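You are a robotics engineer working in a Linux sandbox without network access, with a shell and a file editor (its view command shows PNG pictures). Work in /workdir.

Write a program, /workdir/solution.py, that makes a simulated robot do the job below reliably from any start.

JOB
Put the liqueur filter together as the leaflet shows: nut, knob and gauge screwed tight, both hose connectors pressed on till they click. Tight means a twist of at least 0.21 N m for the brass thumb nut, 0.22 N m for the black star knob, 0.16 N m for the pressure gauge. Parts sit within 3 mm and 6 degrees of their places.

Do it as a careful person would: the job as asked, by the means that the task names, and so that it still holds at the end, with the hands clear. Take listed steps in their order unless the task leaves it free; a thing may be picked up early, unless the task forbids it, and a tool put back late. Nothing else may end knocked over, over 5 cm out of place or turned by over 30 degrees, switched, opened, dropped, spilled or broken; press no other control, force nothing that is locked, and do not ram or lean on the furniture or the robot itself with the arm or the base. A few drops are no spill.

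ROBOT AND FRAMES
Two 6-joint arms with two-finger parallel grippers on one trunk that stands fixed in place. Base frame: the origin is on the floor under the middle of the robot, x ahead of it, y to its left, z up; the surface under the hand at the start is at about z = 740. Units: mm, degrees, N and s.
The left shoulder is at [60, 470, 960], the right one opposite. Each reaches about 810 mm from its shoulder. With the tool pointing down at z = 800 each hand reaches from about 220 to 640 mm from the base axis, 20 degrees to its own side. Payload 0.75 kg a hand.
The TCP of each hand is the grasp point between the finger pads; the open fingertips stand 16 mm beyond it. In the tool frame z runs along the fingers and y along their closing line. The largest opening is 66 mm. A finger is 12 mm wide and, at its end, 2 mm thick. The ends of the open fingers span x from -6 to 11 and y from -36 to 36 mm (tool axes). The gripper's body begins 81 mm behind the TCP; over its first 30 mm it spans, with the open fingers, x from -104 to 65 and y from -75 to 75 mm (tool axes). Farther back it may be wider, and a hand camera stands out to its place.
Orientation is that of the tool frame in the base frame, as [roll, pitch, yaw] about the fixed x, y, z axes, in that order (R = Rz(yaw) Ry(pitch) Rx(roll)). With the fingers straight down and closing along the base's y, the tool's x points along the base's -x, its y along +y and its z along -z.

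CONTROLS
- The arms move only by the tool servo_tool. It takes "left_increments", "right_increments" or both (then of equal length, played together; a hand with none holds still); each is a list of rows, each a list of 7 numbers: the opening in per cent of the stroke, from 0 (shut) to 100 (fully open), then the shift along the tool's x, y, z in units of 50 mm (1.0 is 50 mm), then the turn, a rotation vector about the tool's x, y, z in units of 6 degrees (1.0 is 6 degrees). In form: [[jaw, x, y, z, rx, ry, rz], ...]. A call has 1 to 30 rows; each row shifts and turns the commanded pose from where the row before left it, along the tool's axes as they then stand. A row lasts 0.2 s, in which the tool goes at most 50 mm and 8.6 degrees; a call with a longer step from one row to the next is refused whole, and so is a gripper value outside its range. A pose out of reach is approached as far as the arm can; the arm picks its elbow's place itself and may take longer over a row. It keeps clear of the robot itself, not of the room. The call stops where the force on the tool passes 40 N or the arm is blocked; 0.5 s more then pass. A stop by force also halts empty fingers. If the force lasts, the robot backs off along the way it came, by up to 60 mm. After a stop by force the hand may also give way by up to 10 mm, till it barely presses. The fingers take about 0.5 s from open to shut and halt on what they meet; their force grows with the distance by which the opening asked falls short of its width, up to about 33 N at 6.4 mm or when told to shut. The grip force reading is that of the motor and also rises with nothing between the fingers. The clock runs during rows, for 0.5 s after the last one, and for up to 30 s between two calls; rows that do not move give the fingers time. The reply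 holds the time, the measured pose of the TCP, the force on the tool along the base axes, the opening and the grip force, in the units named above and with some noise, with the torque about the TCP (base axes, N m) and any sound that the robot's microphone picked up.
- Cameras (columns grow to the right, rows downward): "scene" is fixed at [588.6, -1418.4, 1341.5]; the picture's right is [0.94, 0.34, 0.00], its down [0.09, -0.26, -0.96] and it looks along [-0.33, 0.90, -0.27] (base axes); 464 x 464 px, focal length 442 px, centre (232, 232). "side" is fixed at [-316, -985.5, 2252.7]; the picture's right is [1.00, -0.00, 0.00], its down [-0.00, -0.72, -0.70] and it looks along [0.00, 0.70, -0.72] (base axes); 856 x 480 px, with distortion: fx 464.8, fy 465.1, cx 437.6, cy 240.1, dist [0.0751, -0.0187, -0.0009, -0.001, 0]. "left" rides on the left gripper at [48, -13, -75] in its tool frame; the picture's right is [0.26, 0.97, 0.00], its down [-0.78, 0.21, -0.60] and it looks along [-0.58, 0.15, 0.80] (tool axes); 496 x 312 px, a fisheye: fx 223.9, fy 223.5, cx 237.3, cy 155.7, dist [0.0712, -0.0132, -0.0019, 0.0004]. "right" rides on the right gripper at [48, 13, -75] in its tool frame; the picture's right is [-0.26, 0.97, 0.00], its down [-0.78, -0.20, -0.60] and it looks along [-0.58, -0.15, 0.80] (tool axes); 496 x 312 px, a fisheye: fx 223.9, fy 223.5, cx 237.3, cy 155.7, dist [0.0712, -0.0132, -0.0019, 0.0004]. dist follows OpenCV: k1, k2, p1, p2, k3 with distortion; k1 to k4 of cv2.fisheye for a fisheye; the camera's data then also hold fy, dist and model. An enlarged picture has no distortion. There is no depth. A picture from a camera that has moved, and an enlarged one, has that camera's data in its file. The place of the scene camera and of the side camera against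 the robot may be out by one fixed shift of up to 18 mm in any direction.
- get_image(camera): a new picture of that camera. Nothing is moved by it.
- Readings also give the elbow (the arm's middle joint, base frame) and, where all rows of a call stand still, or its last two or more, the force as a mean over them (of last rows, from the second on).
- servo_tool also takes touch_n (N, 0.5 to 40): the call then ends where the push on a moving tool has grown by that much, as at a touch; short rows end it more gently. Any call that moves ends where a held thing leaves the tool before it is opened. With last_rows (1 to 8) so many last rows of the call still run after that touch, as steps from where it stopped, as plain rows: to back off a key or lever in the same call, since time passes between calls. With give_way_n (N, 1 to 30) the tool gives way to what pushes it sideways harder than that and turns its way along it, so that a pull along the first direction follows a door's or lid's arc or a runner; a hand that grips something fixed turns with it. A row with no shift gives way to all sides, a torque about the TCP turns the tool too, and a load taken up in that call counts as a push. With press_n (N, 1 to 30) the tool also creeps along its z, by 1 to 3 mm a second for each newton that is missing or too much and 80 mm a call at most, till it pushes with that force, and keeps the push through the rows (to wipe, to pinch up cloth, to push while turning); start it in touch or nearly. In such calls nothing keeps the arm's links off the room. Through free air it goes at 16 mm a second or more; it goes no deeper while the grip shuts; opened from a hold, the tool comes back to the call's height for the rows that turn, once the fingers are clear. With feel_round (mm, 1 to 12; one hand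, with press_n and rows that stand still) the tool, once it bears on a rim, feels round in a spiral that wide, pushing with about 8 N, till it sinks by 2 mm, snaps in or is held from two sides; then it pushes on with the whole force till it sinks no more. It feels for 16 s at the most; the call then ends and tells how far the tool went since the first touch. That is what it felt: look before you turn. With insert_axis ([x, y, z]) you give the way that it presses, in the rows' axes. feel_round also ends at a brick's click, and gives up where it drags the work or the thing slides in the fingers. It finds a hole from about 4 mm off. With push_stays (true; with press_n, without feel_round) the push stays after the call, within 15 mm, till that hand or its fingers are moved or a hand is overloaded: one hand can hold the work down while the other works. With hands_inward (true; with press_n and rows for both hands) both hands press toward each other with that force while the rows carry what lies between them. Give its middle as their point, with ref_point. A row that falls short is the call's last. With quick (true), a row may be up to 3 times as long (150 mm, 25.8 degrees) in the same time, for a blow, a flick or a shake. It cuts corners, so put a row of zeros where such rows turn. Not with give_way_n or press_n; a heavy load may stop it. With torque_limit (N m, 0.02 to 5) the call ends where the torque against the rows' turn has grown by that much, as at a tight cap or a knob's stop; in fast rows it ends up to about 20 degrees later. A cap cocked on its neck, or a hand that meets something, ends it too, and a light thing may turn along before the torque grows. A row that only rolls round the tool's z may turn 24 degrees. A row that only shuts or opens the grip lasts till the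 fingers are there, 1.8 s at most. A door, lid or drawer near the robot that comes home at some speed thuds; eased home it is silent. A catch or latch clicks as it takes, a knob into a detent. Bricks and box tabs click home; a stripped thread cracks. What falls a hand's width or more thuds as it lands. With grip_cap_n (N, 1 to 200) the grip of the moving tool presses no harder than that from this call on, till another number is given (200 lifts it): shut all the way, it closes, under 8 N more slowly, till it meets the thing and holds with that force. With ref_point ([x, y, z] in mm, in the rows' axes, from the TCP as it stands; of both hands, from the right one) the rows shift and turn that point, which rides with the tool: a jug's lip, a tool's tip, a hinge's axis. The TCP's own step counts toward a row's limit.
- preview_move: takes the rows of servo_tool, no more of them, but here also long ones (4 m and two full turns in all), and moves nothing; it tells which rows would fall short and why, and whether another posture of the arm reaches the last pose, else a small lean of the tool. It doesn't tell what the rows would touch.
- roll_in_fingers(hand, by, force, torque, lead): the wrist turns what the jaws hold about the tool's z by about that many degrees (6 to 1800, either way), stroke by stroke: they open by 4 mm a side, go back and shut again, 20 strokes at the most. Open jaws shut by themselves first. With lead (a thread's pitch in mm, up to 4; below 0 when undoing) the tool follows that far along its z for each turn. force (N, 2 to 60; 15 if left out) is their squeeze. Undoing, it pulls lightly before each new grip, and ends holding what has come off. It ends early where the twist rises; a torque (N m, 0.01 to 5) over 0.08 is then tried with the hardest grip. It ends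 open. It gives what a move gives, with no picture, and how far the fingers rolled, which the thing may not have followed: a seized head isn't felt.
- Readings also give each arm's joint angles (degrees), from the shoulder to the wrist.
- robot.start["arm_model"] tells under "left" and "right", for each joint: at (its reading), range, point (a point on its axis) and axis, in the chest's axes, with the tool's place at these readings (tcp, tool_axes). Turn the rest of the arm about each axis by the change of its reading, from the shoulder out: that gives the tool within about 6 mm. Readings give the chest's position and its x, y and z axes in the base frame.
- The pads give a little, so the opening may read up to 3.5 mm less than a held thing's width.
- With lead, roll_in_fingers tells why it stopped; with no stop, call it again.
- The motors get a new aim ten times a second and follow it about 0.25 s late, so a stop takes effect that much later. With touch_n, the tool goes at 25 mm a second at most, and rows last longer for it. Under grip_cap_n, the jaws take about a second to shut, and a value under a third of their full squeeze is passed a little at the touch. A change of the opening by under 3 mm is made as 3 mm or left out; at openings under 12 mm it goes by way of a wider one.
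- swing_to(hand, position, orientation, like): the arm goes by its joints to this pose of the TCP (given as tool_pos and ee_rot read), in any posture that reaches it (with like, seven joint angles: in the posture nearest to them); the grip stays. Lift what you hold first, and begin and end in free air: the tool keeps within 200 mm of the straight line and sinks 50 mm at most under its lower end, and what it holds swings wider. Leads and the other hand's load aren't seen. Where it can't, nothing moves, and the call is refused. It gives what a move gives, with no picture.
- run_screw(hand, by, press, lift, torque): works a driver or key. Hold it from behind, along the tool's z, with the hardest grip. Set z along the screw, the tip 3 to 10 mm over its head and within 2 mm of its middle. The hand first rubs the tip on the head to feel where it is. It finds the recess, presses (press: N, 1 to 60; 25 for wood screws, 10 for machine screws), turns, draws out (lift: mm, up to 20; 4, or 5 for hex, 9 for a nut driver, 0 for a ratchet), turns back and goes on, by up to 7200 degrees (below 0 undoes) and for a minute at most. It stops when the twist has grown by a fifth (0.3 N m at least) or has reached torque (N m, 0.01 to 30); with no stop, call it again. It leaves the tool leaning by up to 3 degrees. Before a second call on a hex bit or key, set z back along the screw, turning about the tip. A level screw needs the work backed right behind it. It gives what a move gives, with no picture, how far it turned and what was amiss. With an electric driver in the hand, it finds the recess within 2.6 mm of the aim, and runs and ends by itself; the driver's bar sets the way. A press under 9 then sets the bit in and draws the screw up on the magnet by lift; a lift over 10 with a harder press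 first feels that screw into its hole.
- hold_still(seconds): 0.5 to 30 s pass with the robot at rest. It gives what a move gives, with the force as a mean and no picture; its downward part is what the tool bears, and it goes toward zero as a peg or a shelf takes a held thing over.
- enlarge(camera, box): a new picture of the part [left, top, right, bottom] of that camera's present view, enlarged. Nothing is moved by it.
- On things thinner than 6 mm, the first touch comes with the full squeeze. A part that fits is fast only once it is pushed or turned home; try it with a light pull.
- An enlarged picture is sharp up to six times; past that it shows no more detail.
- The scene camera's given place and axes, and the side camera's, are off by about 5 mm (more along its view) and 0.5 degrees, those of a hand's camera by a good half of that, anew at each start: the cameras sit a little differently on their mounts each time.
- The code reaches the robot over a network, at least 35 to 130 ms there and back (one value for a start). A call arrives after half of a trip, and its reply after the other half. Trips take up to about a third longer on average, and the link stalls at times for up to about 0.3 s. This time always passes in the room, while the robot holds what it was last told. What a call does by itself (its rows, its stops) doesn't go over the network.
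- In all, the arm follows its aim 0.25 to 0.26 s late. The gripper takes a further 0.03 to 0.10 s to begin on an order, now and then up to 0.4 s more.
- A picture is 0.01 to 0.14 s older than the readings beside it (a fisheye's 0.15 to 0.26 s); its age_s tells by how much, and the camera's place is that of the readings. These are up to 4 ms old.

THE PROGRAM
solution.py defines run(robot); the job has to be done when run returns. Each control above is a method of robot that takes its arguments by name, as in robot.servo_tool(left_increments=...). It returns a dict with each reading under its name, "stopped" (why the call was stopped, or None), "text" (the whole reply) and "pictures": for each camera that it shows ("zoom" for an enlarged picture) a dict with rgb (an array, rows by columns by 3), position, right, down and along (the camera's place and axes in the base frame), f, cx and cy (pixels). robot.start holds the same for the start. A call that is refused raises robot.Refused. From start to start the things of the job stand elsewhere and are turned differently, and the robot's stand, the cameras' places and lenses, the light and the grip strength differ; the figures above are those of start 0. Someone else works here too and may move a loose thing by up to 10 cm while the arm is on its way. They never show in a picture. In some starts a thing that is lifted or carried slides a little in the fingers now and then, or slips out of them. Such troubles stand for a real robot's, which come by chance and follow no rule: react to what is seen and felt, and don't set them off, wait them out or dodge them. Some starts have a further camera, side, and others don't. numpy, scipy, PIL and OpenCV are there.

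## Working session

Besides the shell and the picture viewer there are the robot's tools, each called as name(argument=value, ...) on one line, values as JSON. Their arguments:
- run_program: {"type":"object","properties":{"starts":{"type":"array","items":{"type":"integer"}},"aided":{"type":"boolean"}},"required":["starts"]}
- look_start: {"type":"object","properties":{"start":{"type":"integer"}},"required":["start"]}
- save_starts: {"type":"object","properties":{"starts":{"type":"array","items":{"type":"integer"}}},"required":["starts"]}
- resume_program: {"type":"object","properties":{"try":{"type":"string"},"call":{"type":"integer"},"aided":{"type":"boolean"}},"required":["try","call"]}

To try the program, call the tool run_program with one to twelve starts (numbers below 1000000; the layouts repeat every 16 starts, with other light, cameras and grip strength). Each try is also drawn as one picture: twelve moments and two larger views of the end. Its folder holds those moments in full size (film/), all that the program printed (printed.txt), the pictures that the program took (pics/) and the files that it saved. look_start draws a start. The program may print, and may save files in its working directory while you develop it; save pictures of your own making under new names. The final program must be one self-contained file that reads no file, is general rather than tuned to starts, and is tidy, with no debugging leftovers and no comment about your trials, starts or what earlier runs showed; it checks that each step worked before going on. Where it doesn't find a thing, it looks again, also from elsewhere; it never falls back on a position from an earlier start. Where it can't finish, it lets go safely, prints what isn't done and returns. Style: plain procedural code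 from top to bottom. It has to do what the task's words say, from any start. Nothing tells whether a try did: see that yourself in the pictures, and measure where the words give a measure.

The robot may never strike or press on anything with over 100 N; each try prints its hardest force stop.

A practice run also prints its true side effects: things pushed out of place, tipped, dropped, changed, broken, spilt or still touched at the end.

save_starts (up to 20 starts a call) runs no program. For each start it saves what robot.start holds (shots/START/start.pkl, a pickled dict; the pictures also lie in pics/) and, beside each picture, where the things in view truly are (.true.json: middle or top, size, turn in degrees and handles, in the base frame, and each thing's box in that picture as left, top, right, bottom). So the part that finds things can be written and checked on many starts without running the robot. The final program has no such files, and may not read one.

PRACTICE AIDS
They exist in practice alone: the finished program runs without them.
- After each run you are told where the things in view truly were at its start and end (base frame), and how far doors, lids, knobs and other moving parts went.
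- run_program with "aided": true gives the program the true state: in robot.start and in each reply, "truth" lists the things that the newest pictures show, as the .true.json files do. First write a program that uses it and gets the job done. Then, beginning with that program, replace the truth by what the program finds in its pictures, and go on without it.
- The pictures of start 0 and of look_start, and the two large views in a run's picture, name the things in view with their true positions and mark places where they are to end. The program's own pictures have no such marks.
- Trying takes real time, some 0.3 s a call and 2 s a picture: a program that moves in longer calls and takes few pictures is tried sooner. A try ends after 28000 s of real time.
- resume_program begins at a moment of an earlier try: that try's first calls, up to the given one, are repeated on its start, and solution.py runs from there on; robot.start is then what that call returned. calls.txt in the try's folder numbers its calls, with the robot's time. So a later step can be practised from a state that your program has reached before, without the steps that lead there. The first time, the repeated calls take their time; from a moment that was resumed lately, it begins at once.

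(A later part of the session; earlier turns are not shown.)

View /workdir/dev/m_left.png

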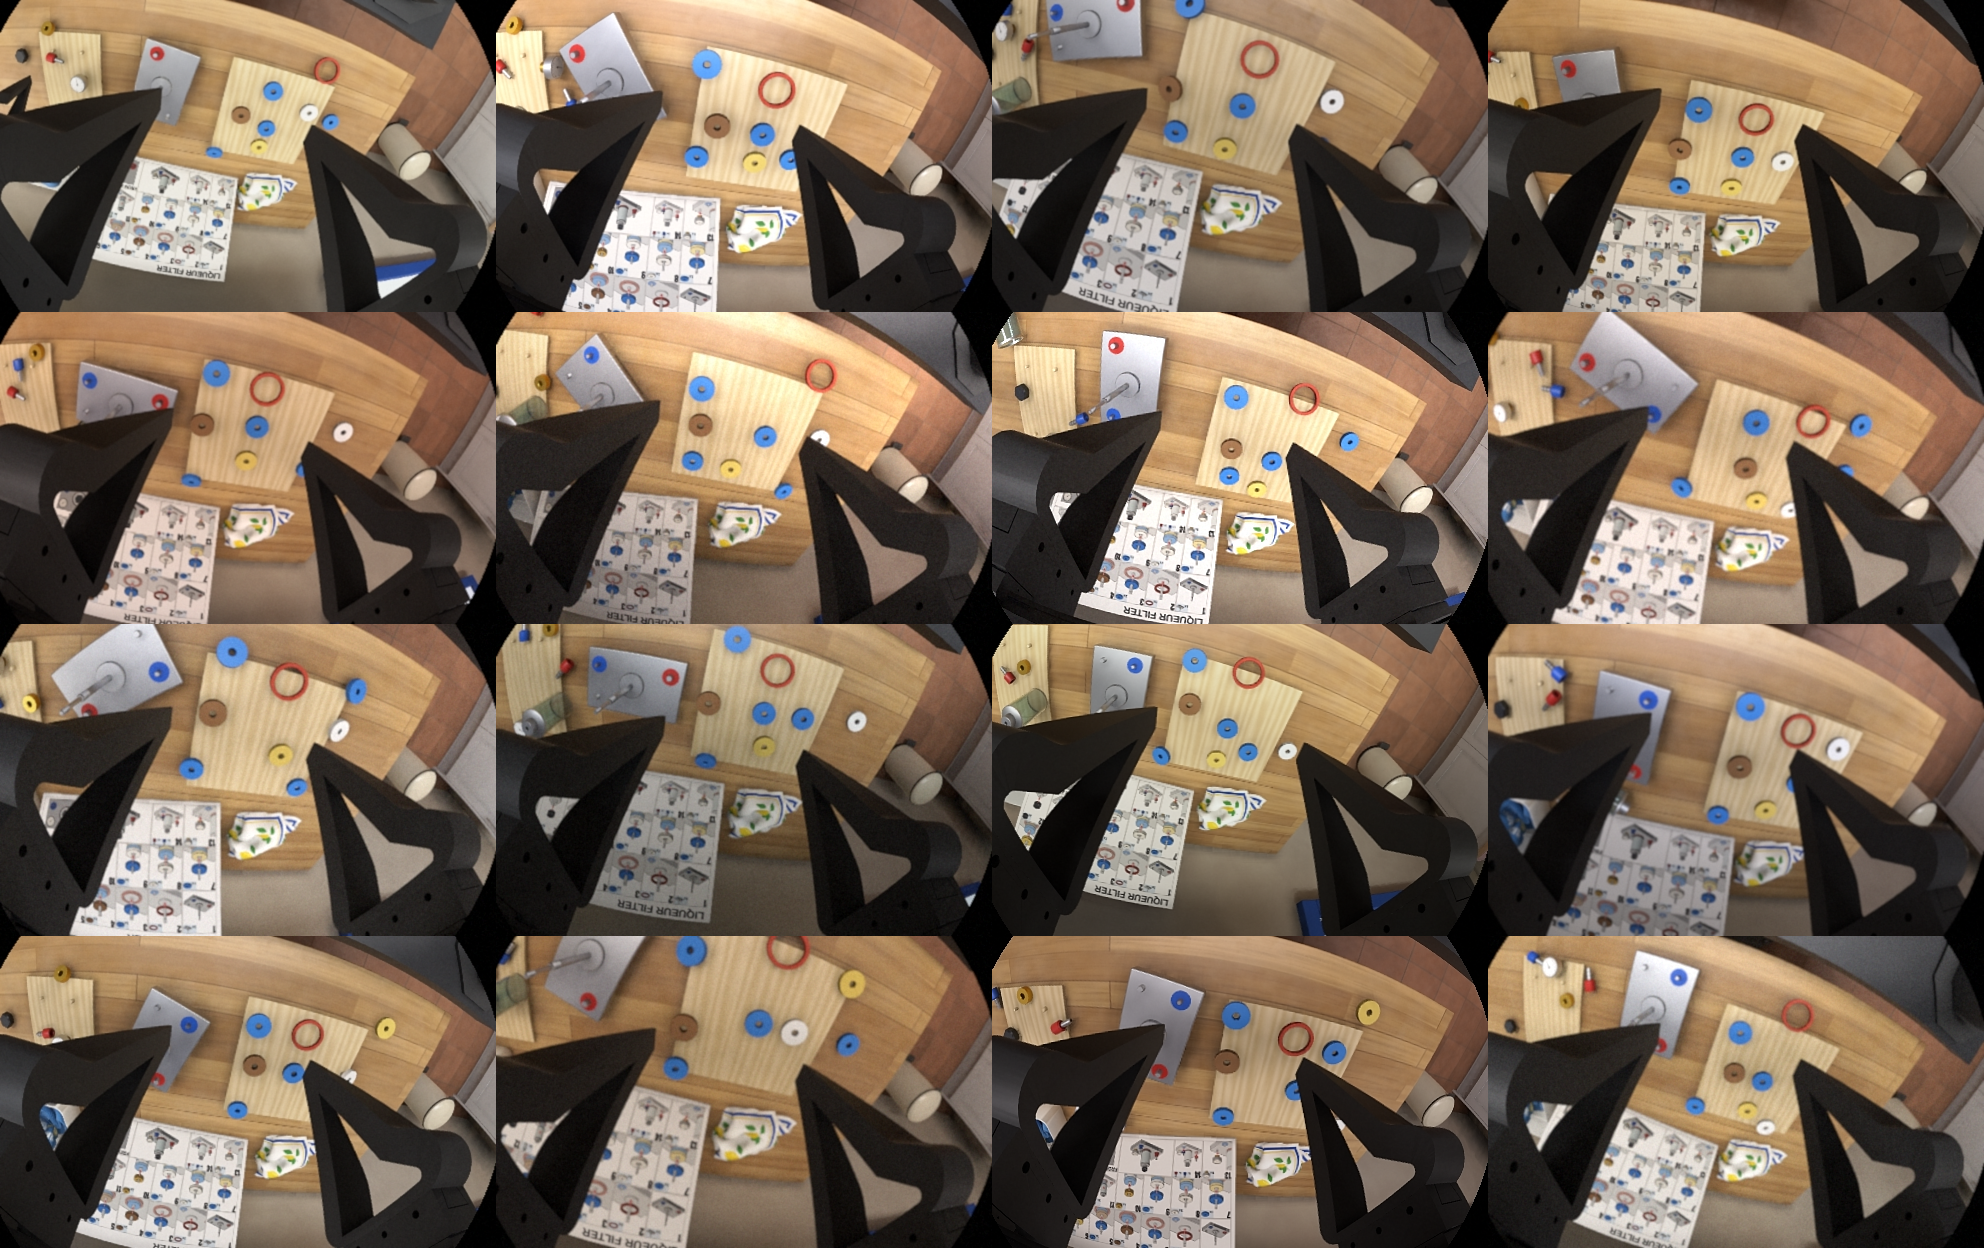

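```bash
cd /workdir; cat > solution.py <<'E'
import numpy as np, pickle
from PIL import Image
def run(robot):
    r=robot.enlarge(camera='left',box=[90,150,250,290]); print(r['text']); print({k:(v if k!='rgb' else v.shape) for k,v in r['pictures']['zoom'].items()})
    r=robot.enlarge(camera='right',box=[260,185,400,312]); print(r['text'])
    r=robot.enlarge(camera='side',box=[680,210,800,350]); print(r['text'])
    r=robot.enlarge(camera='side',box=[570,210,720,410]); print(r['text'])
    r=robot.enlarge(camera='scene',box=[290,220,410,340]); print(r['text']); print({k:(v if k!='rgb' else v.shape) for k,v in r['pictures']['zoom'].items()})
    r=robot.servo_tool(left_increments=[[100,0,0,0,0,0,0]]*2); print(r['text']); print(r.keys(), r['pictures'].keys())
    r=robot.servo_tool(left_increments=[[100,-0.5,0,0,0,0,0]]*4); print(r['text'])
    r=robot.servo_tool(left_increments=[[100,0,0,0,0,0,0]]*4); print(r['text'])
    r=robot.servo_tool(left_increments=[[100,0,0,0,0,0,0]]*4); print(r['text'])
    r=robot.servo_tool(left_increments=[[100,0,0,0,0,-1,0]]*4); print(r['text'])
    r=robot.get_image(camera='left'); print(r['text']); print(r.keys())
    print(robot.preview_move(left_increments=[[100,0,0,0,0,-1,0]]*4))
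    print([a for a in dir(robot) if not a.startswith('_')])
E
```

```text
(no output)
```

run_program(starts=[0], aided=true)

```text
start 0: the program ran to its end; ended at 7 s after 12 calls; force stops 0; side effects: none; picture: runs/002_start0/film.png
truly, at the start (base frame, mm): filter base middle [442.0, 110.0, 819.0], turned -10.0 degrees; red seal ring middle [324.0, 448.0, 748.0], turned 87.0 degrees; blue spacer disc middle [445.0, 523.0, 745.0], turned 116.0 degrees; brown filter pad middle [481.0, 295.0, 754.0], turned -132.0 degrees; blue spacer disc middle [609.0, 257.0, 752.0], turned -98.0 degrees; yellow filter pad middle [560.0, 365.0, 754.0], turned -90.0 degrees; blue spacer disc middle [502.0, 365.0, 754.0], turned -94.0 degrees; white filter pad middle [432.0, 449.0, 754.0], turned -176.0 degrees; blue spacer disc middle [404.0, 347.0, 754.0], turned 118.0 degrees; clear filter bell middle [553.0, -46.0, 804.0], turned 84.0 degrees; brass thumb nut middle [345.0, -177.0, 752.0], turned -72.0 degrees; black star knob middle [415.0, -275.0, 750.0], turned -96.0 degrees; pressure gauge middle [462.0, -86.0, 765.0], turned -40.0 degrees; red hose connector middle [415.0, -155.0, 760.0], turned 19.0 degrees; blue hose connector middle [558.0, -124.0, 760.0], turned -167.0 degrees; fittings board middle [478.0, -125.0, 749.0], turned -90.0 degrees
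truly, at the end (base frame, mm): filter base middle [442.0, 110.0, 819.0], turned -10.0 degrees; red seal ring middle [324.0, 448.0, 748.0], turned 87.0 degrees; blue spacer disc middle [445.0, 523.0, 745.0], turned 116.0 degrees; brown filter pad middle [481.0, 295.0, 754.0], turned -132.0 degrees; blue spacer disc middle [609.0, 257.0, 752.0], turned -98.0 degrees; yellow filter pad middle [560.0, 365.0, 754.0], turned -90.0 degrees; blue spacer disc middle [502.0, 365.0, 754.0], turned -94.0 degrees; white filter pad middle [432.0, 449.0, 754.0], turned -176.0 degrees; blue spacer disc middle [404.0, 347.0, 754.0], turned 118.0 degrees; clear filter bell middle [553.0, -46.0, 804.0], turned 84.0 degrees; brass thumb nut middle [345.0, -177.0, 752.0], turned -72.0 degrees; black star knob middle [415.0, -275.0, 750.0], turned -96.0 degrees; pressure gauge middle [462.0, -86.0, 765.0], turned -40.0 degrees; red hose connector middle [415.0, -155.0, 760.0], turned 19.0 degrees; blue hose connector middle [558.0, -124.0, 760.0], turned -167.0 degrees; fittings board middle [478.0, -125.0, 749.0], turned -90.0 degrees
aken', 'truth', 'pictures'])
{'stopped': None, 'text': 'every row is in reach', 'every row is in reach': '', 'truth': [{'name': 'filter base', 'centre': [442.0, 110.0, 819.0], 'size': [180.0, 115.0, 158.0], 'yaw': -10.0, 'tilt': 0, 'foot_top_z': [740.0, 898.0]}, {'name': 'red seal ring', 'centre': [324.0, 448.0, 748.0], 'size': [60.0, 60.0, 8.0], 'yaw': 87.0, 'tilt': 9, 'foot_top_z': [740.0, 757.0]}, {'name': 'blue spacer disc', 'centre': [445.0, 523.0, 745.0], 'size': [44.0, 44.0, 10.0], 'yaw': 116.0, 'tilt': 0, 'foot_top_z': [740.0, 750.0]}, {'name': 'brown filter pad', 'centre': [481.0, 295.0, 754.0], 'size': [44.0, 44.0, 10.0], 'yaw': -132.0, 'tilt': 0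, 'foot_top_z': [749.0, 759.0]}, {'name': 'blue spacer disc', 'centre': [609.0, 257.0, 752.0], 'size': [44.0, 44.0, 10.0], 'yaw': -98.0, 'tilt': 21, 'foot_top_z': [739.0, 766.0]}, {'name': 'yellow filter pad', 'centre': [560.0, 365.0, 754.0], 'size': [44.0, 44.0, 10.0], 'yaw': -90.0, 'tilt': 0, 'foot_top_z': [749.0, 759.0]}, {'name': 'blue spacer disc', 'centre': [502.0, 365.0, 754.0], 'size': [44.0, 44.0, 10.0], 'yaw': -94.0, 'tilt': 0, 'foot_top_z': [749.0, 759.0]}, {'name': 'white filter pad', 'centre': [432.0, 449.0, 754.0], 'size': [44.0, 44.0, 10.0], 'yaw': -176.0, 'tilt': 0, 'foot_top_z': [749.0, 759.0]}, {'name': 'blue spacer disc', 'centre': [404.0, 347.0, 754.0], 'size': [44.0, 44.0, 10.0], 'yaw': 118.0, 'tilt': 0, 'foot_top_z': [749.0, 759.0]}, {'name': 'clear filter bell', 'centre': [553.0, -46.0, 804.0], 'size': [57.0, 57.0, 111.0], 'yaw': 84.0, 'tilt': 0, 'foot_top_z': [749.0, 860.0]}, {'name': 'brass thumb nut', 'centre': [345.0, -177.0, 752.0], 'size': [32.0, 32.0, 13.0], 'yaw': -72.0, 'tilt': 26, 'foot_top_z': [738.0, 767.0]}, {'name': 'black star knob', 'centre': [415.0, -275.0, 750.0], 'size': [38.0, 38.0, 21.0], 'yaw': -96.0, 'tilt': 0, 'foot_top_z': [740.0, 761.0]}, {'name': 'pressure gauge', 'centre': [462.0, -86.0, 765.0], 'size': [40.0, 40.0, 32.0], 'yaw': -40.0, 'tilt': 0, 'foot_top_z': [749.0, 781.0]}, {'name': 'red hose connector', 'centre': [415.0, -155.0, 760.0], 'size': [22.0, 22.0, 45.0], 'yaw': 19.0, 'tilt': 90, 'foot_top_z': [749.0, 771.0]}, {'name': 'blue hose connector', 'centre': [558.0, -124.0, 760.0], 'size': [22.0, 22.0, 45.0], 'yaw': -167.0, 'tilt': 90, 'foot_top_z': [749.0, 771.0]}, {'name': 'fittings board', 'centre': [478.0, -125.0, 749.0], 'size': [170.0, 250.0, 18.0], 'yaw': -90.0, 'tilt': 0, 'foot_top_z': [740.0, 758.0]}], 'pictures':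 {}}
['Refused', 'start']
```

```bash
cd /workdir; ls -R runs | head -60; cut -c1-600 runs/002_start0/printed.txt; cat runs/002_start0/calls.txt
```

```text
runs:
002_start0

runs/002_start0:
calls.txt
film
film.png
pics
printed.txt
solution.py

runs/002_start0/film:
00_0s.png
01_0s.png
02_0s.png
03_6s.png
04_6s.png
05_6s.png
06_6s.png
07_6s.png
08_6s.png
09_7s.png
10_7s.png
11_7s.png

runs/002_start0/pics:
000_left.json
000_left.png
000_right.json
000_right.png
000_scene.json
000_scene.png
000_side.json
000_side.png
001_zoom.json
001_zoom.png
002_zoom.json
002_zoom.png
003_zoom.json
003_zoom.png
004_zoom.json
004_zoom.png
005_zoom.json
005_zoom.png
012_left.json
012_left.png
2.44 times; it has an f, cx and cy of its own
{'position': array([ 227.5,  211. , 1212.9]), 'right': array([-0.2547,  0.9668,  0.0193]), 'down': array([0.7835, 0.1945, 0.5901]), 'along': array([ 0.5668,  0.1654, -0.807 ]), 'f': 545.5, 'cx': 461.5, 'cy': 44.9, 'age_s': 0.192, 'rgb': (496, 496, 3)}
2.40 times; it has an f, cx and cy of its own
3.49 times; it has an f, cx and cy of its own
2.43 times; it has an f, cx and cy of its own
3.87 times; it has an f, cx and cy of its own
{'position': array([  588.6, -1418.4,  1341.5]), 'right': array([0.9402, 0.3405, 0.    ]), 'down': array([ 0.0934, -0.2579, -0.9616]), 'along': array([-0.3274,  0.9042, -0.2743]), 'f': 1708.6, 'cx': -224.3, 'cy': 46.4, 'age_s': 0.067, 'rgb': (464, 464, 3)}
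t: 1.4
left_tool_pos: [274.4, 225.3, 1138.9]
left_ee_rot: [179.1, -0.8, 179.9]
left_force: [-1.7, 0.1, -0.5]
left_mean force: [-0.46, 0.48, -0.53]
left_wrist_torque: [-0.01, 0.03, 0.0]
left_width: 66.0
left_gripper_force: 0.1
left_joint angles: [48.8, -3.9, 0.0, 79.4, 0.0, 105.7, 48.6]
left_elbow: [85.9, 440.9, 1263.0]
right_tool_pos: [349.3, -40.1, 1010.8]
right_ee_rot: [-178.9, -0.9, -179.6]
right_force: [0.9, 1.0, 0.1]
right_mean force: [-0.07, 0.55, 0.17]
right_wrist_torque: [-0.03, 0.04, 0.0]
right_width: 66.0
right_gripper_force: 0.2
right_joint angles: [56.0, 36.5, 0.0, 44.8, 0.1, 100.1, 55.5]
right_elbow: [187.0, -282.1, 1166.0]
left joints allow a turn about the tool's z of: [220.0, -120.0]
chest position: [0.0, -0.1, 959.9]
chest axes: [[1.0, 0.0, 0.0], [0.0, 1.0, 0.0], [0.0, 0.0, 1.0]]
dict_keys(['stopped', 'text', 't', 'left_tool_pos', 'left_ee_rot', 'left_force', 'left_mean force', 'left_wrist_torque', 'left_width', 'left_gripper_force', 'left_joint angles', 'left_elbow', 'right_tool_pos', 'right_ee_rot', 'right_force', 'right_mean force', 'right_wrist_torque', 'right_width', 'right_gripper_force', 'right_joint angles', 'right_elbow', "left joints allow a turn about the tool's z of", 'chest position', 'chest axes', 'truth', 'pictures']) dict_keys([])
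t: 2.9
left_tool_pos: [372.6, 224.7, 1136.9]
left_ee_rot: [179.2, -1.0, 179.9]
left_force: [-3.4, 3.2, -2.7]
left_wrist_torque: [-0.07, -0.02, 0.03]
left_width: 66.0
left_gripper_force: 0.0
left_joint angles: [38.1, 11.2, 0.0, 60.5, 0.0, 109.6, 38.0]
left_elbow: [151.9, 398.2, 1243.1]
right_tool_pos: [349.3, -40.1, 1010.8]
right_ee_rot: [-178.9, -0.9, -179.6]
right_force: [0.6, 2.0, 0.5]
right_wrist_torque: [-0.03, 0.06, 0.01]
right_width: 66.0
right_gripper_force: 0.1
right_joint angles: [56.0, 36.5, 0.0, 44.8, 0.1, 100.1, 55.5]
right_elbow: [187.0, -282.1, 1166.0]
left joints allow a turn about the tool's z of: [210.0, -130.0]
chest position: [0.0, -0.1, 959.9]
chest axes: [[1.0, 0.0, 0.0], [0.0, 1.0, 0.0], [0.0, 0.0, 1.0]]
t: 4.3
left_tool_pos: [373.0, 224.3, 1137.1]
left_ee_rot: [179.2, -1.0, 179.9]
left_force: [-3.1, 1.9, -3.4]
left_mean force: [-3.27, 2.08, -2.58]
left_wrist_torque: [-0.03, -0.02, 0.0]
left_width: 66.0
left_gripper_force: 0.1
left_joint angles: [38.1, 11.4, 0.0, 60.2, 0.0, 109.7, 38.0]
left_elbow: [153.1, 396.9, 1241.8]
right_tool_pos: [349.3, -40.1, 1010.8]
right_ee_rot: [-178.9, -0.9, -179.6]
right_force: [0.3, 1.2, -0.3]
right_mean force: [0.66, 0.86, 0.42]
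right_wrist_torque: [-0.04, 0.0, 0.01]
right_width: 66.0
right_gripper_force: 0.0
right_joint angles: [56.0, 36.5, 0.0, 44.8, 0.1, 100.1, 55.5]
right_elbow: [187.0, -282.1, 1166.0]
left joints allow a turn about the tool's z of: [210.0, -130.0]
chest position: [0.0, -0.1, 959.9]
chest axes: [[1.0, 0.0, 0.0], [0.0, 1.0, 0.0], [0.0, 0.0, 1.0]]
t: 5.7
left_tool_pos: [373.0, 224.3, 1137.1]
left_ee_rot: [179.2, -1.0, 179.9]
left_force: [-2.5, 1.9, -2.5]
left_mean force: [-3.11, 1.95, -2.71]
left_wrist_torque: [-0.04, -0.01, 0.04]
left_width: 66.0
left_gripper_force: 0.0
left_joint angles: [38.1, 11.4, 0.0, 60.2, 0.0, 109.7, 38.0]
left_elbow: [153.1, 396.9, 1241.8]
right_tool_pos: [349.3, -40.1, 1010.8]
right_ee_rot: [-178.9, -0.9, -179.6]
right_force: [0.6, 0.8, 0.3]
right_mean force: [0.62, 0.78, 0.36]
right_wrist_torque: [0.0, 0.03, 0.0]
right_width: 66.0
right_gripper_force: 0.0
right_joint angles: [56.0, 36.5, 0.0, 44.8, 0.1, 100.1, 55.5]
right_elbow: [187.0, -282.1, 1166.0]
left joints allow a turn about the tool's z of: [210.0, -130.0]
chest position: [0.0, -0.1, 959.9]
chest axes: [[1.0, 0.0, 0.0], [0.0, 1.0, 0.0], [0.0, 0.0, 1.0]]
t: 7.1
left_tool_pos: [376.8, 223.7, 1134.8]
left_ee_rot: [178.7, 22.2, 179.2]
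left_force: [2.7, -2.5, 1.6]
left_wrist_torque: [-0.02, 0.06, -0.01]
left_width: 66.0
left_gripper_force: 0.0
left_joint angles: [46.0, -1.3, 0.0, 80.1, -16.5, 86.3, 44.3]
left_elbow: [97.0, 431.8, 1261.0]
right_tool_pos: [349.3, -40.1, 1010.8]
right_ee_rot: [-178.9, -0.9, -179.6]
right_force: [0.3, 0.6, 0.5]
right_wrist_torque: [-0.01, 0.05, 0.0]
right_width: 66.0
right_gripper_force: 0.0
right_joint angles: [56.0, 36.5, 0.0, 44.8, 0.1, 100.1, 55.5]
right_elbow: [187.0, -282.1, 1166.0]
left joints allow a turn about the tool's z of: [220.0, -130.0]
chest position: [0.0, -0.1, 959.9]
chest axes: [[1.0, 0.0, 0.0], [0.0, 1.0, 0.0], [0.0, 0.0, 1.0]]
taken
dict_keys(['stopped', 'text', 'taken', 'truth', 'pictures'])
{'stopped': None, 'text': 'every row is in reach', 'every row is in reach': '', 'truth': [{'name': 'filter base', 'centre': [442.0, 110.0, 819.0], 'size': [180.0, 115.0, 158.0], 'yaw': -10.0, 'tilt': 0, 'foot_top_z': [740.0, 898.0]}, {'name': 'red seal ring', 'centre': [324.0, 448.0, 748.0], 'size': [60.0, 60.0, 8.0], 'yaw': 87.0, 'tilt': 9, 'foot_top_z': [740.0, 757.0]}, {'name': 'blue spacer disc', 'centre': [445.0, 523.0, 745.0], 'size': [44.0, 44.0, 10.0], 'yaw': 116.0, 'tilt': 0, 'foot_top_z': [740.0, 750.0]}, {'name': 'brown filter pad', 'centre': [481.0, 295.0, 754.0], 'size': [44.0, 44
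['Refused', 'start']
1 0.1 s enlarge
2 0.1 s enlarge
3 0.2 s enlarge
4 0.3 s enlarge
5 0.4 s enlarge
6 1.4 s servo_tool
7 2.9 s servo_tool
8 4.3 s servo_tool
9 5.7 s servo_tool
10 7.1 s servo_tool
11 7.1 s get_image
12 7.2 s preview_move
```

```bash
cd /workdir; python3 -c "
from PIL import Image
M=Image.new('RGB',(2000,1000))
for i in range(1,6):
    im=Image.open(f'runs/002_start0/pics/00{i}_zoom.png'); print(im.size)
    if i==1 or i==2: im=im.rotate(180)
    M.paste(im,([0,500,1000,0,1000][i-1],[0,0,0,500,500][i-1]))
M.save('dev/v.png')"
```

```text
(496, 496)
(496, 496)
(856, 479)
(856, 479)
(464, 464)
```

View /workdir/dev/v.png

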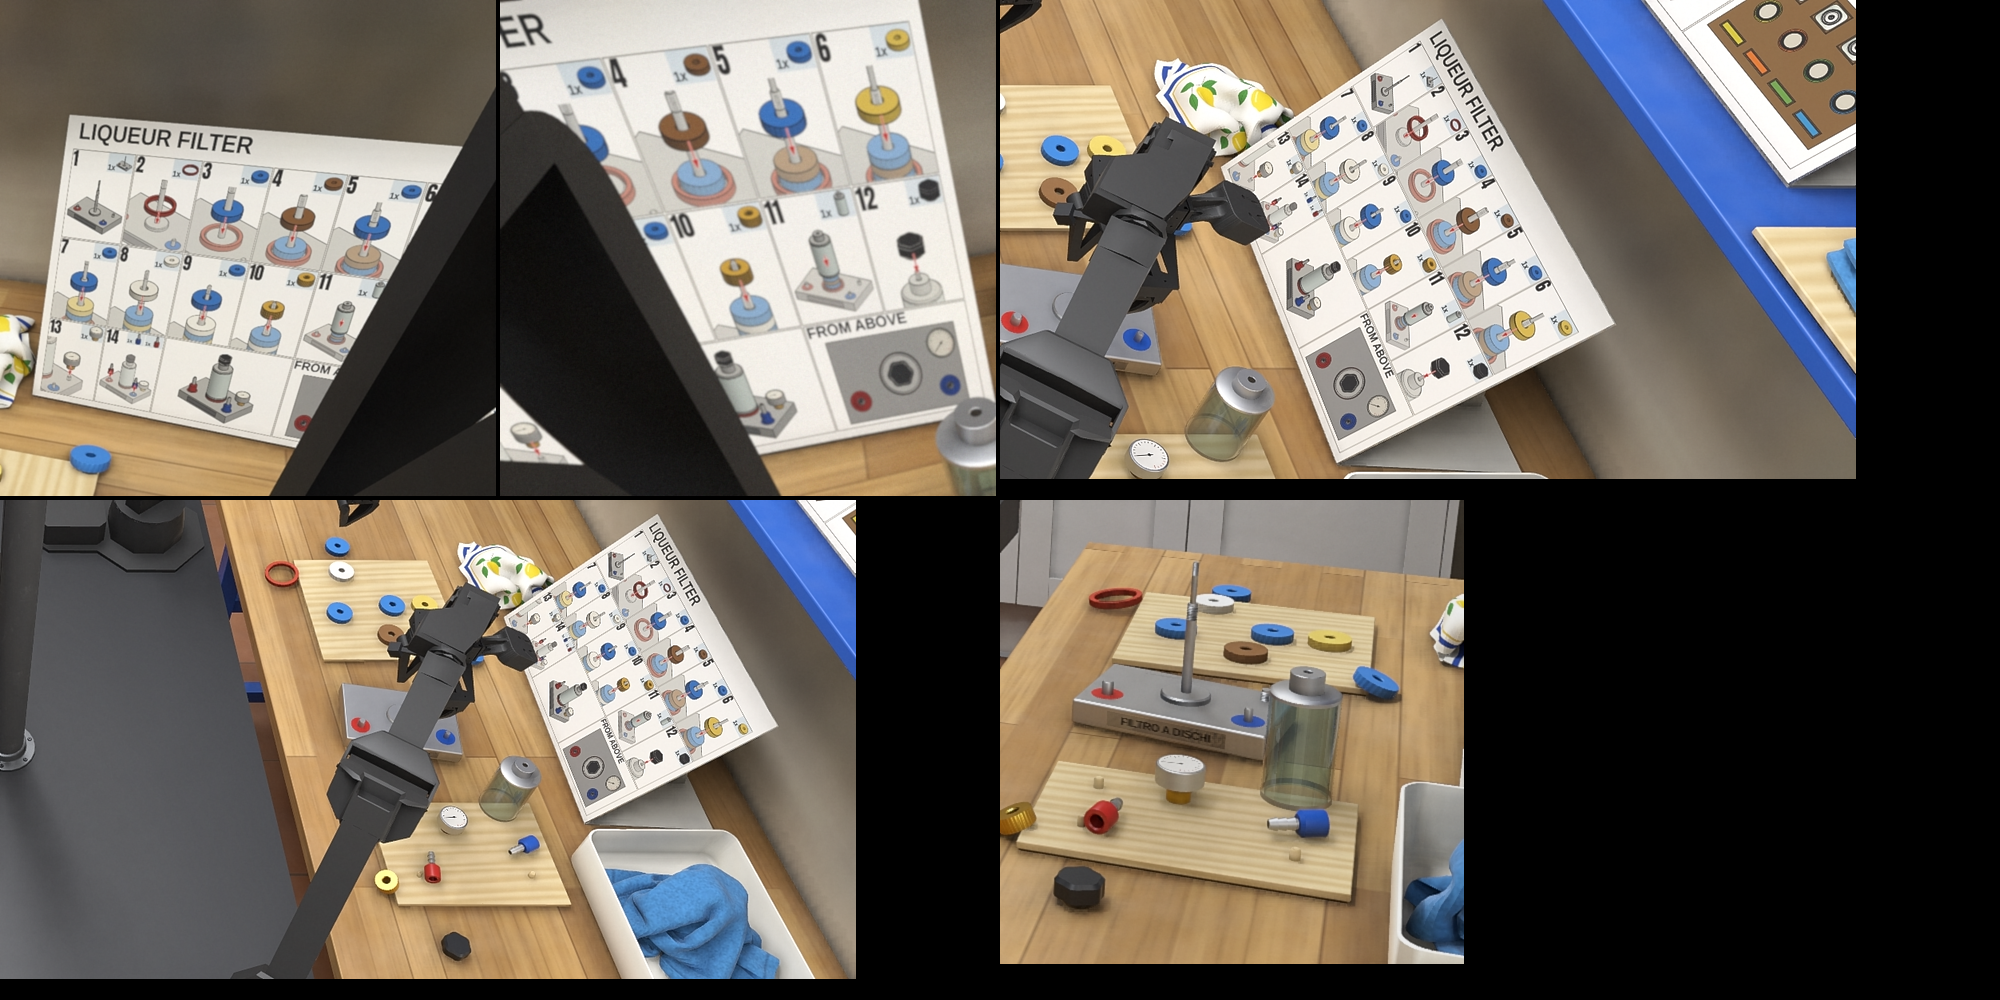

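```bash
cd /workdir; cat > solution.py <<'E'
import numpy as np, pickle, os
from scipy.spatial.transform import Rotation as Ro
def pose(r,h): return np.array(r[h+'_tool_pos']), Ro.from_euler('xyz',r[h+'_ee_rot'],degrees=True)
def run(robot):
    print(os.getcwd(), os.listdir('.'), os.cpu_count())
    r=robot.start
    def go(h,p,R,jaw=100):
        nonlocal r
        p0,R0=pose(r,h); rv=(R0.inv()*R).as_rotvec(degrees=True)
        n=int(max(np.linalg.norm(p-p0)/30,np.linalg.norm(rv)/7,1))+1
        rows=[]
        for i in range(n):
            Ri=R0*Ro.from_rotvec(rv*i/n,degrees=True)
            rows.append([jaw,*(Ri.inv().apply((p-p0)/n)/50),*(rv/n/6)])
        rows+= [[jaw,0,0,0,0,0,0]]*2
        r=robot.servo_tool(**{h+'_increments':[[float(x) for x in w] for w in rows]})
        print(h,p,R.as_euler('xyz',degrees=True).round(1),'->',r[h+'_tool_pos'],r[h+'_ee_rot'],r[h+'_joint angles'],r[h+'_mean force'],r['stopped'])
    D=Ro.from_euler('xyz',[180,0,180],degrees=True)
    go('right',np.array([330,-330,1000.]),D)
    for b in [[700,215,780,260],[690,250,770,295],[690,285,770,330],[710,310,790,355],[600,280,680,325]]:
        robot.enlarge(camera='side',box=b)
    for b in [[305,230,375,300],[330,255,400,325],[295,270,365,340]]:
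        robot.enlarge(camera='scene',box=b)
    for yaw in (0,45,90,-45,-90):
        go('right',np.array([400,-400,950.]),Ro.from_euler('z',yaw,degrees=True)*D)
        c=robot.start['pictures']['scene']; d=np.array([400,-400,1030.])-c['position']
        u=c['cx']+c['f']*d@c['right']/(d@c['along']); v=c['cy']+c['f']*d@c['down']/(d@c['along'])
        robot.enlarge(camera='scene',box=[int(u-55),int(v-55),int(u+55),int(v+55)])
    for i in range(14):
        r=robot.servo_tool(left_increments=[[100,0.01,0,0,0,0,0]]); print(r['left_tool_pos'],r['left_ee_rot'],r['left_force'])
    for i in range(14):
        r=robot.servo_tool(left_increments=[[100,0,0,0.01,0,0,0]]); print(r['left_tool_pos'],r['left_ee_rot'],r['left_force'])
    for i in range(14):
        r=robot.servo_tool(left_increments=[[100,0,0.01,0,0,0,0]]); print(r['left_tool_pos'],r['left_ee_rot'],r['left_force'])
E
cat > dev/mont.py <<'E'
import sys,glob
from PIL import Image, ImageDraw
def mont(files,out,cols=4,w=None,rot=0):
    ims=[Image.open(f).convert('RGB') for f in files]
    if rot: ims=[i.rotate(rot,expand=True) for i in ims]
    if w: ims=[i.resize((w,int(i.height*w/i.width)),Image.LANCZOS) for i in ims]
    W=max(i.width for i in ims);H=max(i.height for i in ims)
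    M=Image.new('RGB',(W*min(cols,len(ims)),H*((len(ims)+cols-1)//cols)))
    for k,(i,f) in enumerate(zip(ims,files)):
        M.paste(i,(W*(k%cols),H*(k//cols))); ImageDraw.Draw(M).text((W*(k%cols)+3,H*(k//cols)+3),f.split('/')[-1],fill=(255,0,255))
    M.save(out)
if __name__=='__main__':
    cols=int(sys.argv[1]); w=int(sys.argv[2]); mont(sys.argv[3:],'/workdir/dev/v.png',cols,w or None)
E
```

```text
(no output)
```

run_program(starts=[0])

```text
start 0: the program ran to its end; ended at 51 s after 61 calls; force stops 0; side effects: none; picture: runs/003_start0/film.png
truly, at the start (base frame, mm): filter base middle [442.0, 110.0, 819.0], turned -10.0 degrees; red seal ring middle [324.0, 448.0, 748.0], turned 87.0 degrees; blue spacer disc middle [445.0, 523.0, 745.0], turned 116.0 degrees; brown filter pad middle [481.0, 295.0, 754.0], turned -132.0 degrees; blue spacer disc middle [609.0, 257.0, 752.0], turned -98.0 degrees; yellow filter pad middle [560.0, 365.0, 754.0], turned -90.0 degrees; blue spacer disc middle [502.0, 365.0, 754.0], turned -94.0 degrees; white filter pad middle [432.0, 449.0, 754.0], turned -176.0 degrees; blue spacer disc middle [404.0, 347.0, 754.0], turned 118.0 degrees; clear filter bell middle [553.0, -46.0, 804.0], turned 84.0 degrees; brass thumb nut middle [345.0, -177.0, 752.0], turned -72.0 degrees; black star knob middle [415.0, -275.0, 750.0], turned -96.0 degrees; pressure gauge middle [462.0, -86.0, 765.0], turned -40.0 degrees; red hose connector middle [415.0, -155.0, 760.0], turned 19.0 degrees; blue hose connector middle [558.0, -124.0, 760.0], turned -167.0 degrees; fittings board middle [478.0, -125.0, 749.0], turned -90.0 degrees
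truly, at the end (base frame, mm): filter base middle [442.0, 110.0, 819.0], turned -10.0 degrees; red seal ring middle [324.0, 448.0, 748.0], turned 87.0 degrees; blue spacer disc middle [445.0, 523.0, 745.0], turned 116.0 degrees; brown filter pad middle [481.0, 295.0, 754.0], turned -132.0 degrees; blue spacer disc middle [609.0, 257.0, 752.0], turned -98.0 degrees; yellow filter pad middle [560.0, 365.0, 754.0], turned -90.0 degrees; blue spacer disc middle [502.0, 365.0, 754.0], turned -94.0 degrees; white filter pad middle [432.0, 449.0, 754.0], turned -176.0 degrees; blue spacer disc middle [404.0, 347.0, 754.0], turned 118.0 degrees; clear filter bell middle [553.0, -46.0, 804.0], turned 84.0 degrees; brass thumb nut middle [345.0, -177.0, 752.0], turned -72.0 degrees; black star knob middle [415.0, -275.0, 750.0], turned -96.0 degrees; pressure gauge middle [462.0, -86.0, 765.0], turned -40.0 degrees; red hose connector middle [415.0, -155.0, 760.0], turned 19.0 degrees; blue hose connector middle [558.0, -124.0, 760.0], turned -167.0 degrees; fittings board middle [478.0, -125.0, 749.0], turned -90.0 degrees
274.4, 225.3, 1138.9] [179.1, -0.8, 179.9] [0.0, -0.6, 0.3]
[274.4, 225.4, 1138.9] [179.1, -0.8, 179.9] [0.8, -0.5, 0.2]
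[274.4, 225.4, 1138.9] [179.1, -0.8, 179.9] [1.3, -0.2, 0.8]
[274.4, 225.4, 1138.9] [179.1, -0.8, 179.9] [1.7, -0.7, 0.7]
[273.8, 224.9, 1138.8] [179.1, -0.8, 179.9] [1.7, -1.6, 0.8]
[273.5, 224.9, 1137.5] [179.0, -0.9, 179.9] [1.4, -1.6, 1.5]
[273.5, 225.0, 1137.4] [179.0, -0.9, 179.9] [2.0, -1.3, 2.3]
[273.1, 224.6, 1137.4] [179.0, -0.9, 179.9] [2.6, -1.5, 2.0]
[272.5, 225.0, 1137.6] [179.0, -0.9, 179.9] [2.7, -2.6, 1.4]
[272.0, 224.6, 1137.6] [179.0, -0.9, 179.9] [2.1, -1.7, 1.9]
[271.5, 225.2, 1137.7] [179.0, -0.9, 179.9] [2.2, -1.5, 1.7]
[271.0, 224.8, 1137.7] [179.0, -0.9, 179.9] [2.0, -1.7, 1.9]
[271.0, 224.8, 1137.7] [179.0, -0.9, 179.9] [2.3, -3.0, 2.1]
[270.4, 224.6, 1136.9] [178.9, -0.9, 179.9] [2.3, -1.8, 1.6]
[270.2, 224.6, 1136.7] [178.9, -0.9, 179.9] [1.4, -2.2, 2.0]
[270.2, 224.6, 1136.7] [178.9, -0.9, 179.9] [1.4, -1.6, 1.8]
[270.3, 224.6, 1135.6] [178.9, -0.9, 179.9] [1.9, -2.3, 1.7]
[270.3, 224.6, 1135.3] [178.9, -0.9, 179.9] [1.9, -3.0, 1.7]
[270.3, 224.6, 1135.3] [178.9, -0.9, 179.9] [2.1, -3.5, 1.4]
[270.0, 224.5, 1134.3] [178.9, -0.9, 179.9] [2.7, -2.2, 2.0]
[269.5, 224.3, 1133.8] [178.9, -0.9, 179.9] [3.0, -3.0, 2.0]
[269.7, 224.0, 1133.3] [179.0, -0.9, 179.9] [2.3, -1.8, 1.8]
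[269.5, 224.0, 1133.1] [179.0, -0.9, 179.9] [2.1, -2.0, 1.8]
[269.5, 224.0, 1133.1] [179.0, -0.9, 179.9] [2.4, -1.6, 2.5]
[269.8, 224.0, 1131.1] [179.0, -0.9, 179.9] [2.4, -2.6, 1.9]
[269.8, 224.0, 1131.0] [179.0, -0.9, 179.9] [1.9, -2.1, 0.6]
[270.0, 223.8, 1130.4] [179.0, -0.9, 179.8] [1.8, -1.9, 2.3]
[269.8, 224.0, 1130.5] [179.0, -0.9, 179.9] [2.1, -1.6, 1.4]
[269.8, 224.0, 1130.5] [179.0, -0.9, 179.9] [2.8, -2.0, 1.6]
[268.8, 224.9, 1130.7] [179.0, -0.9, 179.9] [2.3, -2.6, 1.8]
[268.8, 224.9, 1130.7] [179.0, -0.9, 179.9] [1.6, -1.8, 1.4]
[268.3, 225.8, 1130.6] [179.0, -0.9, 179.8] [1.6, -1.9, 1.2]
[268.2, 225.9, 1130.6] [179.0, -0.9, 179.8] [2.4, -2.7, 2.5]
[268.2, 225.9, 1130.6] [179.0, -0.9, 179.8] [1.0, -1.6, 2.8]
[268.2, 225.9, 1130.6] [179.0, -0.9, 179.8] [2.4, -2.1, 2.7]
[267.7, 226.3, 1130.8] [179.0, -0.9, 179.8] [1.6, -2.5, 1.6]
[267.1, 227.0, 1130.4] [179.0, -0.9, 179.8] [1.6, -3.0, 1.7]
[267.0, 227.2, 1130.1] [178.9, -0.9, 179.8] [1.6, -3.0, 2.1]
[266.8, 227.6, 1130.4] [179.0, -0.9, 179.8] [1.9, -1.8, 1.4]
[267.6, 228.5, 1130.6] [179.0, -0.9, 179.8] [2.1, -3.3, 1.8]
[267.6, 228.5, 1130.6] [179.0, -0.9, 179.8] [0.5, -2.9, 1.9]
```

```bash
cd /workdir; head -8 runs/003_start0/printed.txt; ls runs/003_start0/pics; python3 dev/mont.py 2 0 runs/003_start0/pics/00[2-5]_zoom.png
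```

```text
/workdir/runs/003_start0 ['.link', 'solution.py', 'printed.txt', 'pics'] 2
right [ 330. -330. 1000.] [180.   0. 180.] -> [330.1, -327.1, 998.2] [179.6, 0.0, 180.0] [27.6, -8.8, 0.0, 111.9, 0.4, 76.9, 27.5] [2.54, 1.62, 0.69] None
right [ 400. -400.  950.] [180.   0. 180.] -> [394.6, -401.7, 950.1] [179.3, -0.4, 179.9] [11.1, 0.7, 0.0, 110.7, 0.8, 68.9, 10.8] [-2.21, -0.39, -0.66] None
right [ 400. -400.  950.] [-180.    0. -135.] -> [401.3, -402.5, 950.3] [-179.9, -0.1, -135.8] [11.3, 1.6, 0.0, 109.5, -0.2, 68.9, -32.9] [-2.55, -0.76, -0.47] None
right [ 400. -400.  950.] [-180.    0.  -90.] -> [401.4, -400.3, 950.7] [179.9, 0.0, -89.6] [11.6, 1.8, 0.0, 109.2, 0.0, 69.1, -78.9] [-2.36, -0.77, -0.61] None
right [ 400. -400.  950.] [180.   0. 135.] -> [402.8, -398.8, 950.9] [179.7, 0.2, 135.6] [11.7, 1.8, 0.0, 109.2, 0.0, 68.7, 56.1] [1.21, -0.61, 0.4] None
right [ 400. -400.  950.] [180.   0.  90.] -> [400.7, -399.6, 949.4] [-179.9, 0.1, 90.4] [11.7, 1.8, 0.0, 109.5, 0.0, 68.8, 101.3] [1.54, 0.1, 0.15] None
[274.4, 225.3, 1138.9] [179.1, -0.8, 179.9] [-0.1, 0.8, 0.4]
000_left.json
000_left.png
000_right.json
000_right.png
000_scene.json
000_scene.png
000_side.json
000_side.png
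002_zoom.json
002_zoom.png
003_zoom.json
003_zoom.png
004_zoom.json
004_zoom.png
005_zoom.json
005_zoom.png
006_zoom.json
006_zoom.png
007_zoom.json
007_zoom.png
008_zoom.json
008_zoom.png
009_zoom.json
009_zoom.png
012_zoom.json
012_zoom.png
014_zoom.json
014_zoom.png
016_zoom.json
016_zoom.png
019_zoom.json
019_zoom.png
021_zoom.json
021_zoom.png
```

View /workdir/dev/v.png

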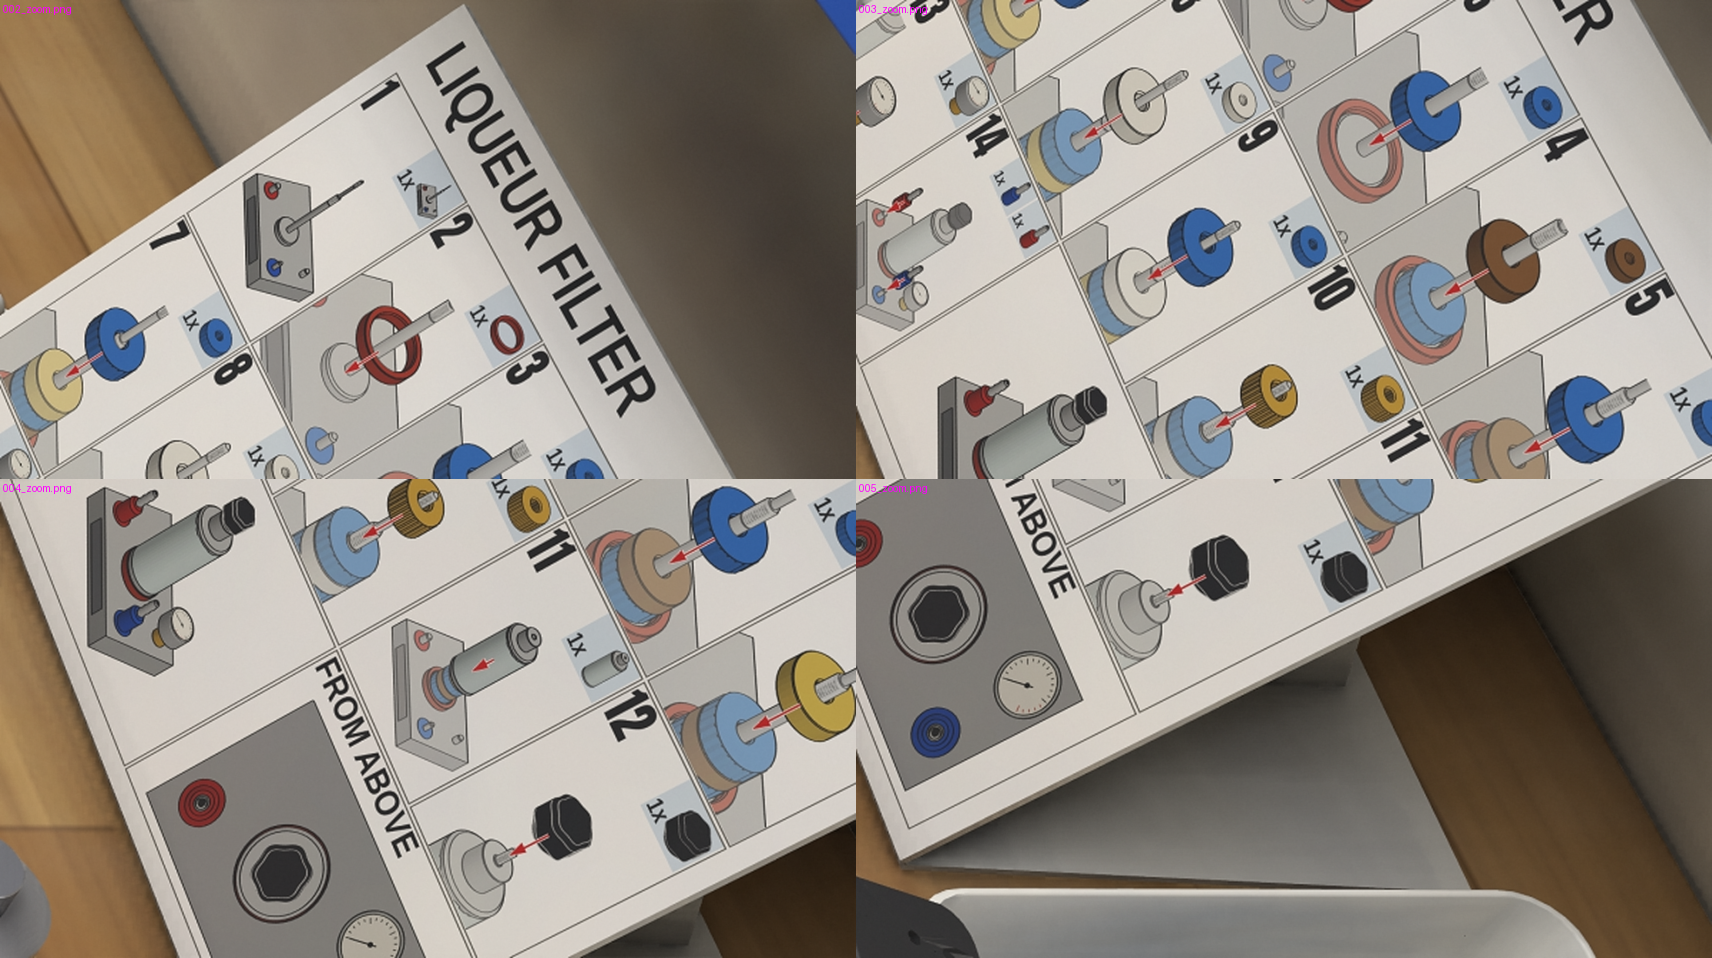

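```bash
cd /workdir; python3 dev/mont.py 3 640 runs/003_start0/pics/00[6-9]_zoom.png runs/003_start0/pics/01[2-9]_zoom.png runs/003_start0/pics/021_zoom.png; cat runs/003_start0/calls.txt | head -24; cat runs/003_start0/pics/012_zoom.json
```

```text
1 3.0 s servo_tool
2 3.1 s enlarge
3 3.1 s enlarge
4 3.2 s enlarge
5 3.3 s enlarge
6 3.4 s enlarge
7 3.5 s enlarge
8 3.5 s enlarge
9 3.6 s enlarge
10 5.4 s servo_tool
11 5.5 s enlarge
12 7.8 s servo_tool
13 7.9 s enlarge
14 10.3 s servo_tool
15 10.4 s enlarge
16 15.4 s servo_tool
17 15.4 s enlarge
18 17.8 s servo_tool
19 17.9 s enlarge
20 18.7 s servo_tool
21 19.4 s servo_tool
22 20.2 s servo_tool
23 21.0 s servo_tool
24 21.8 s servo_tool
{"position": [588.6, -1418.4, 1341.5], "right": [0.9402, 0.3405, 0.0], "down": [0.0934, -0.2579, -0.9616], "along": [-0.3274, 0.9042, -0.2743], "f": 1864.0, "cx": -63.3, "cy": 202.5, "age_s": 0.123}
```

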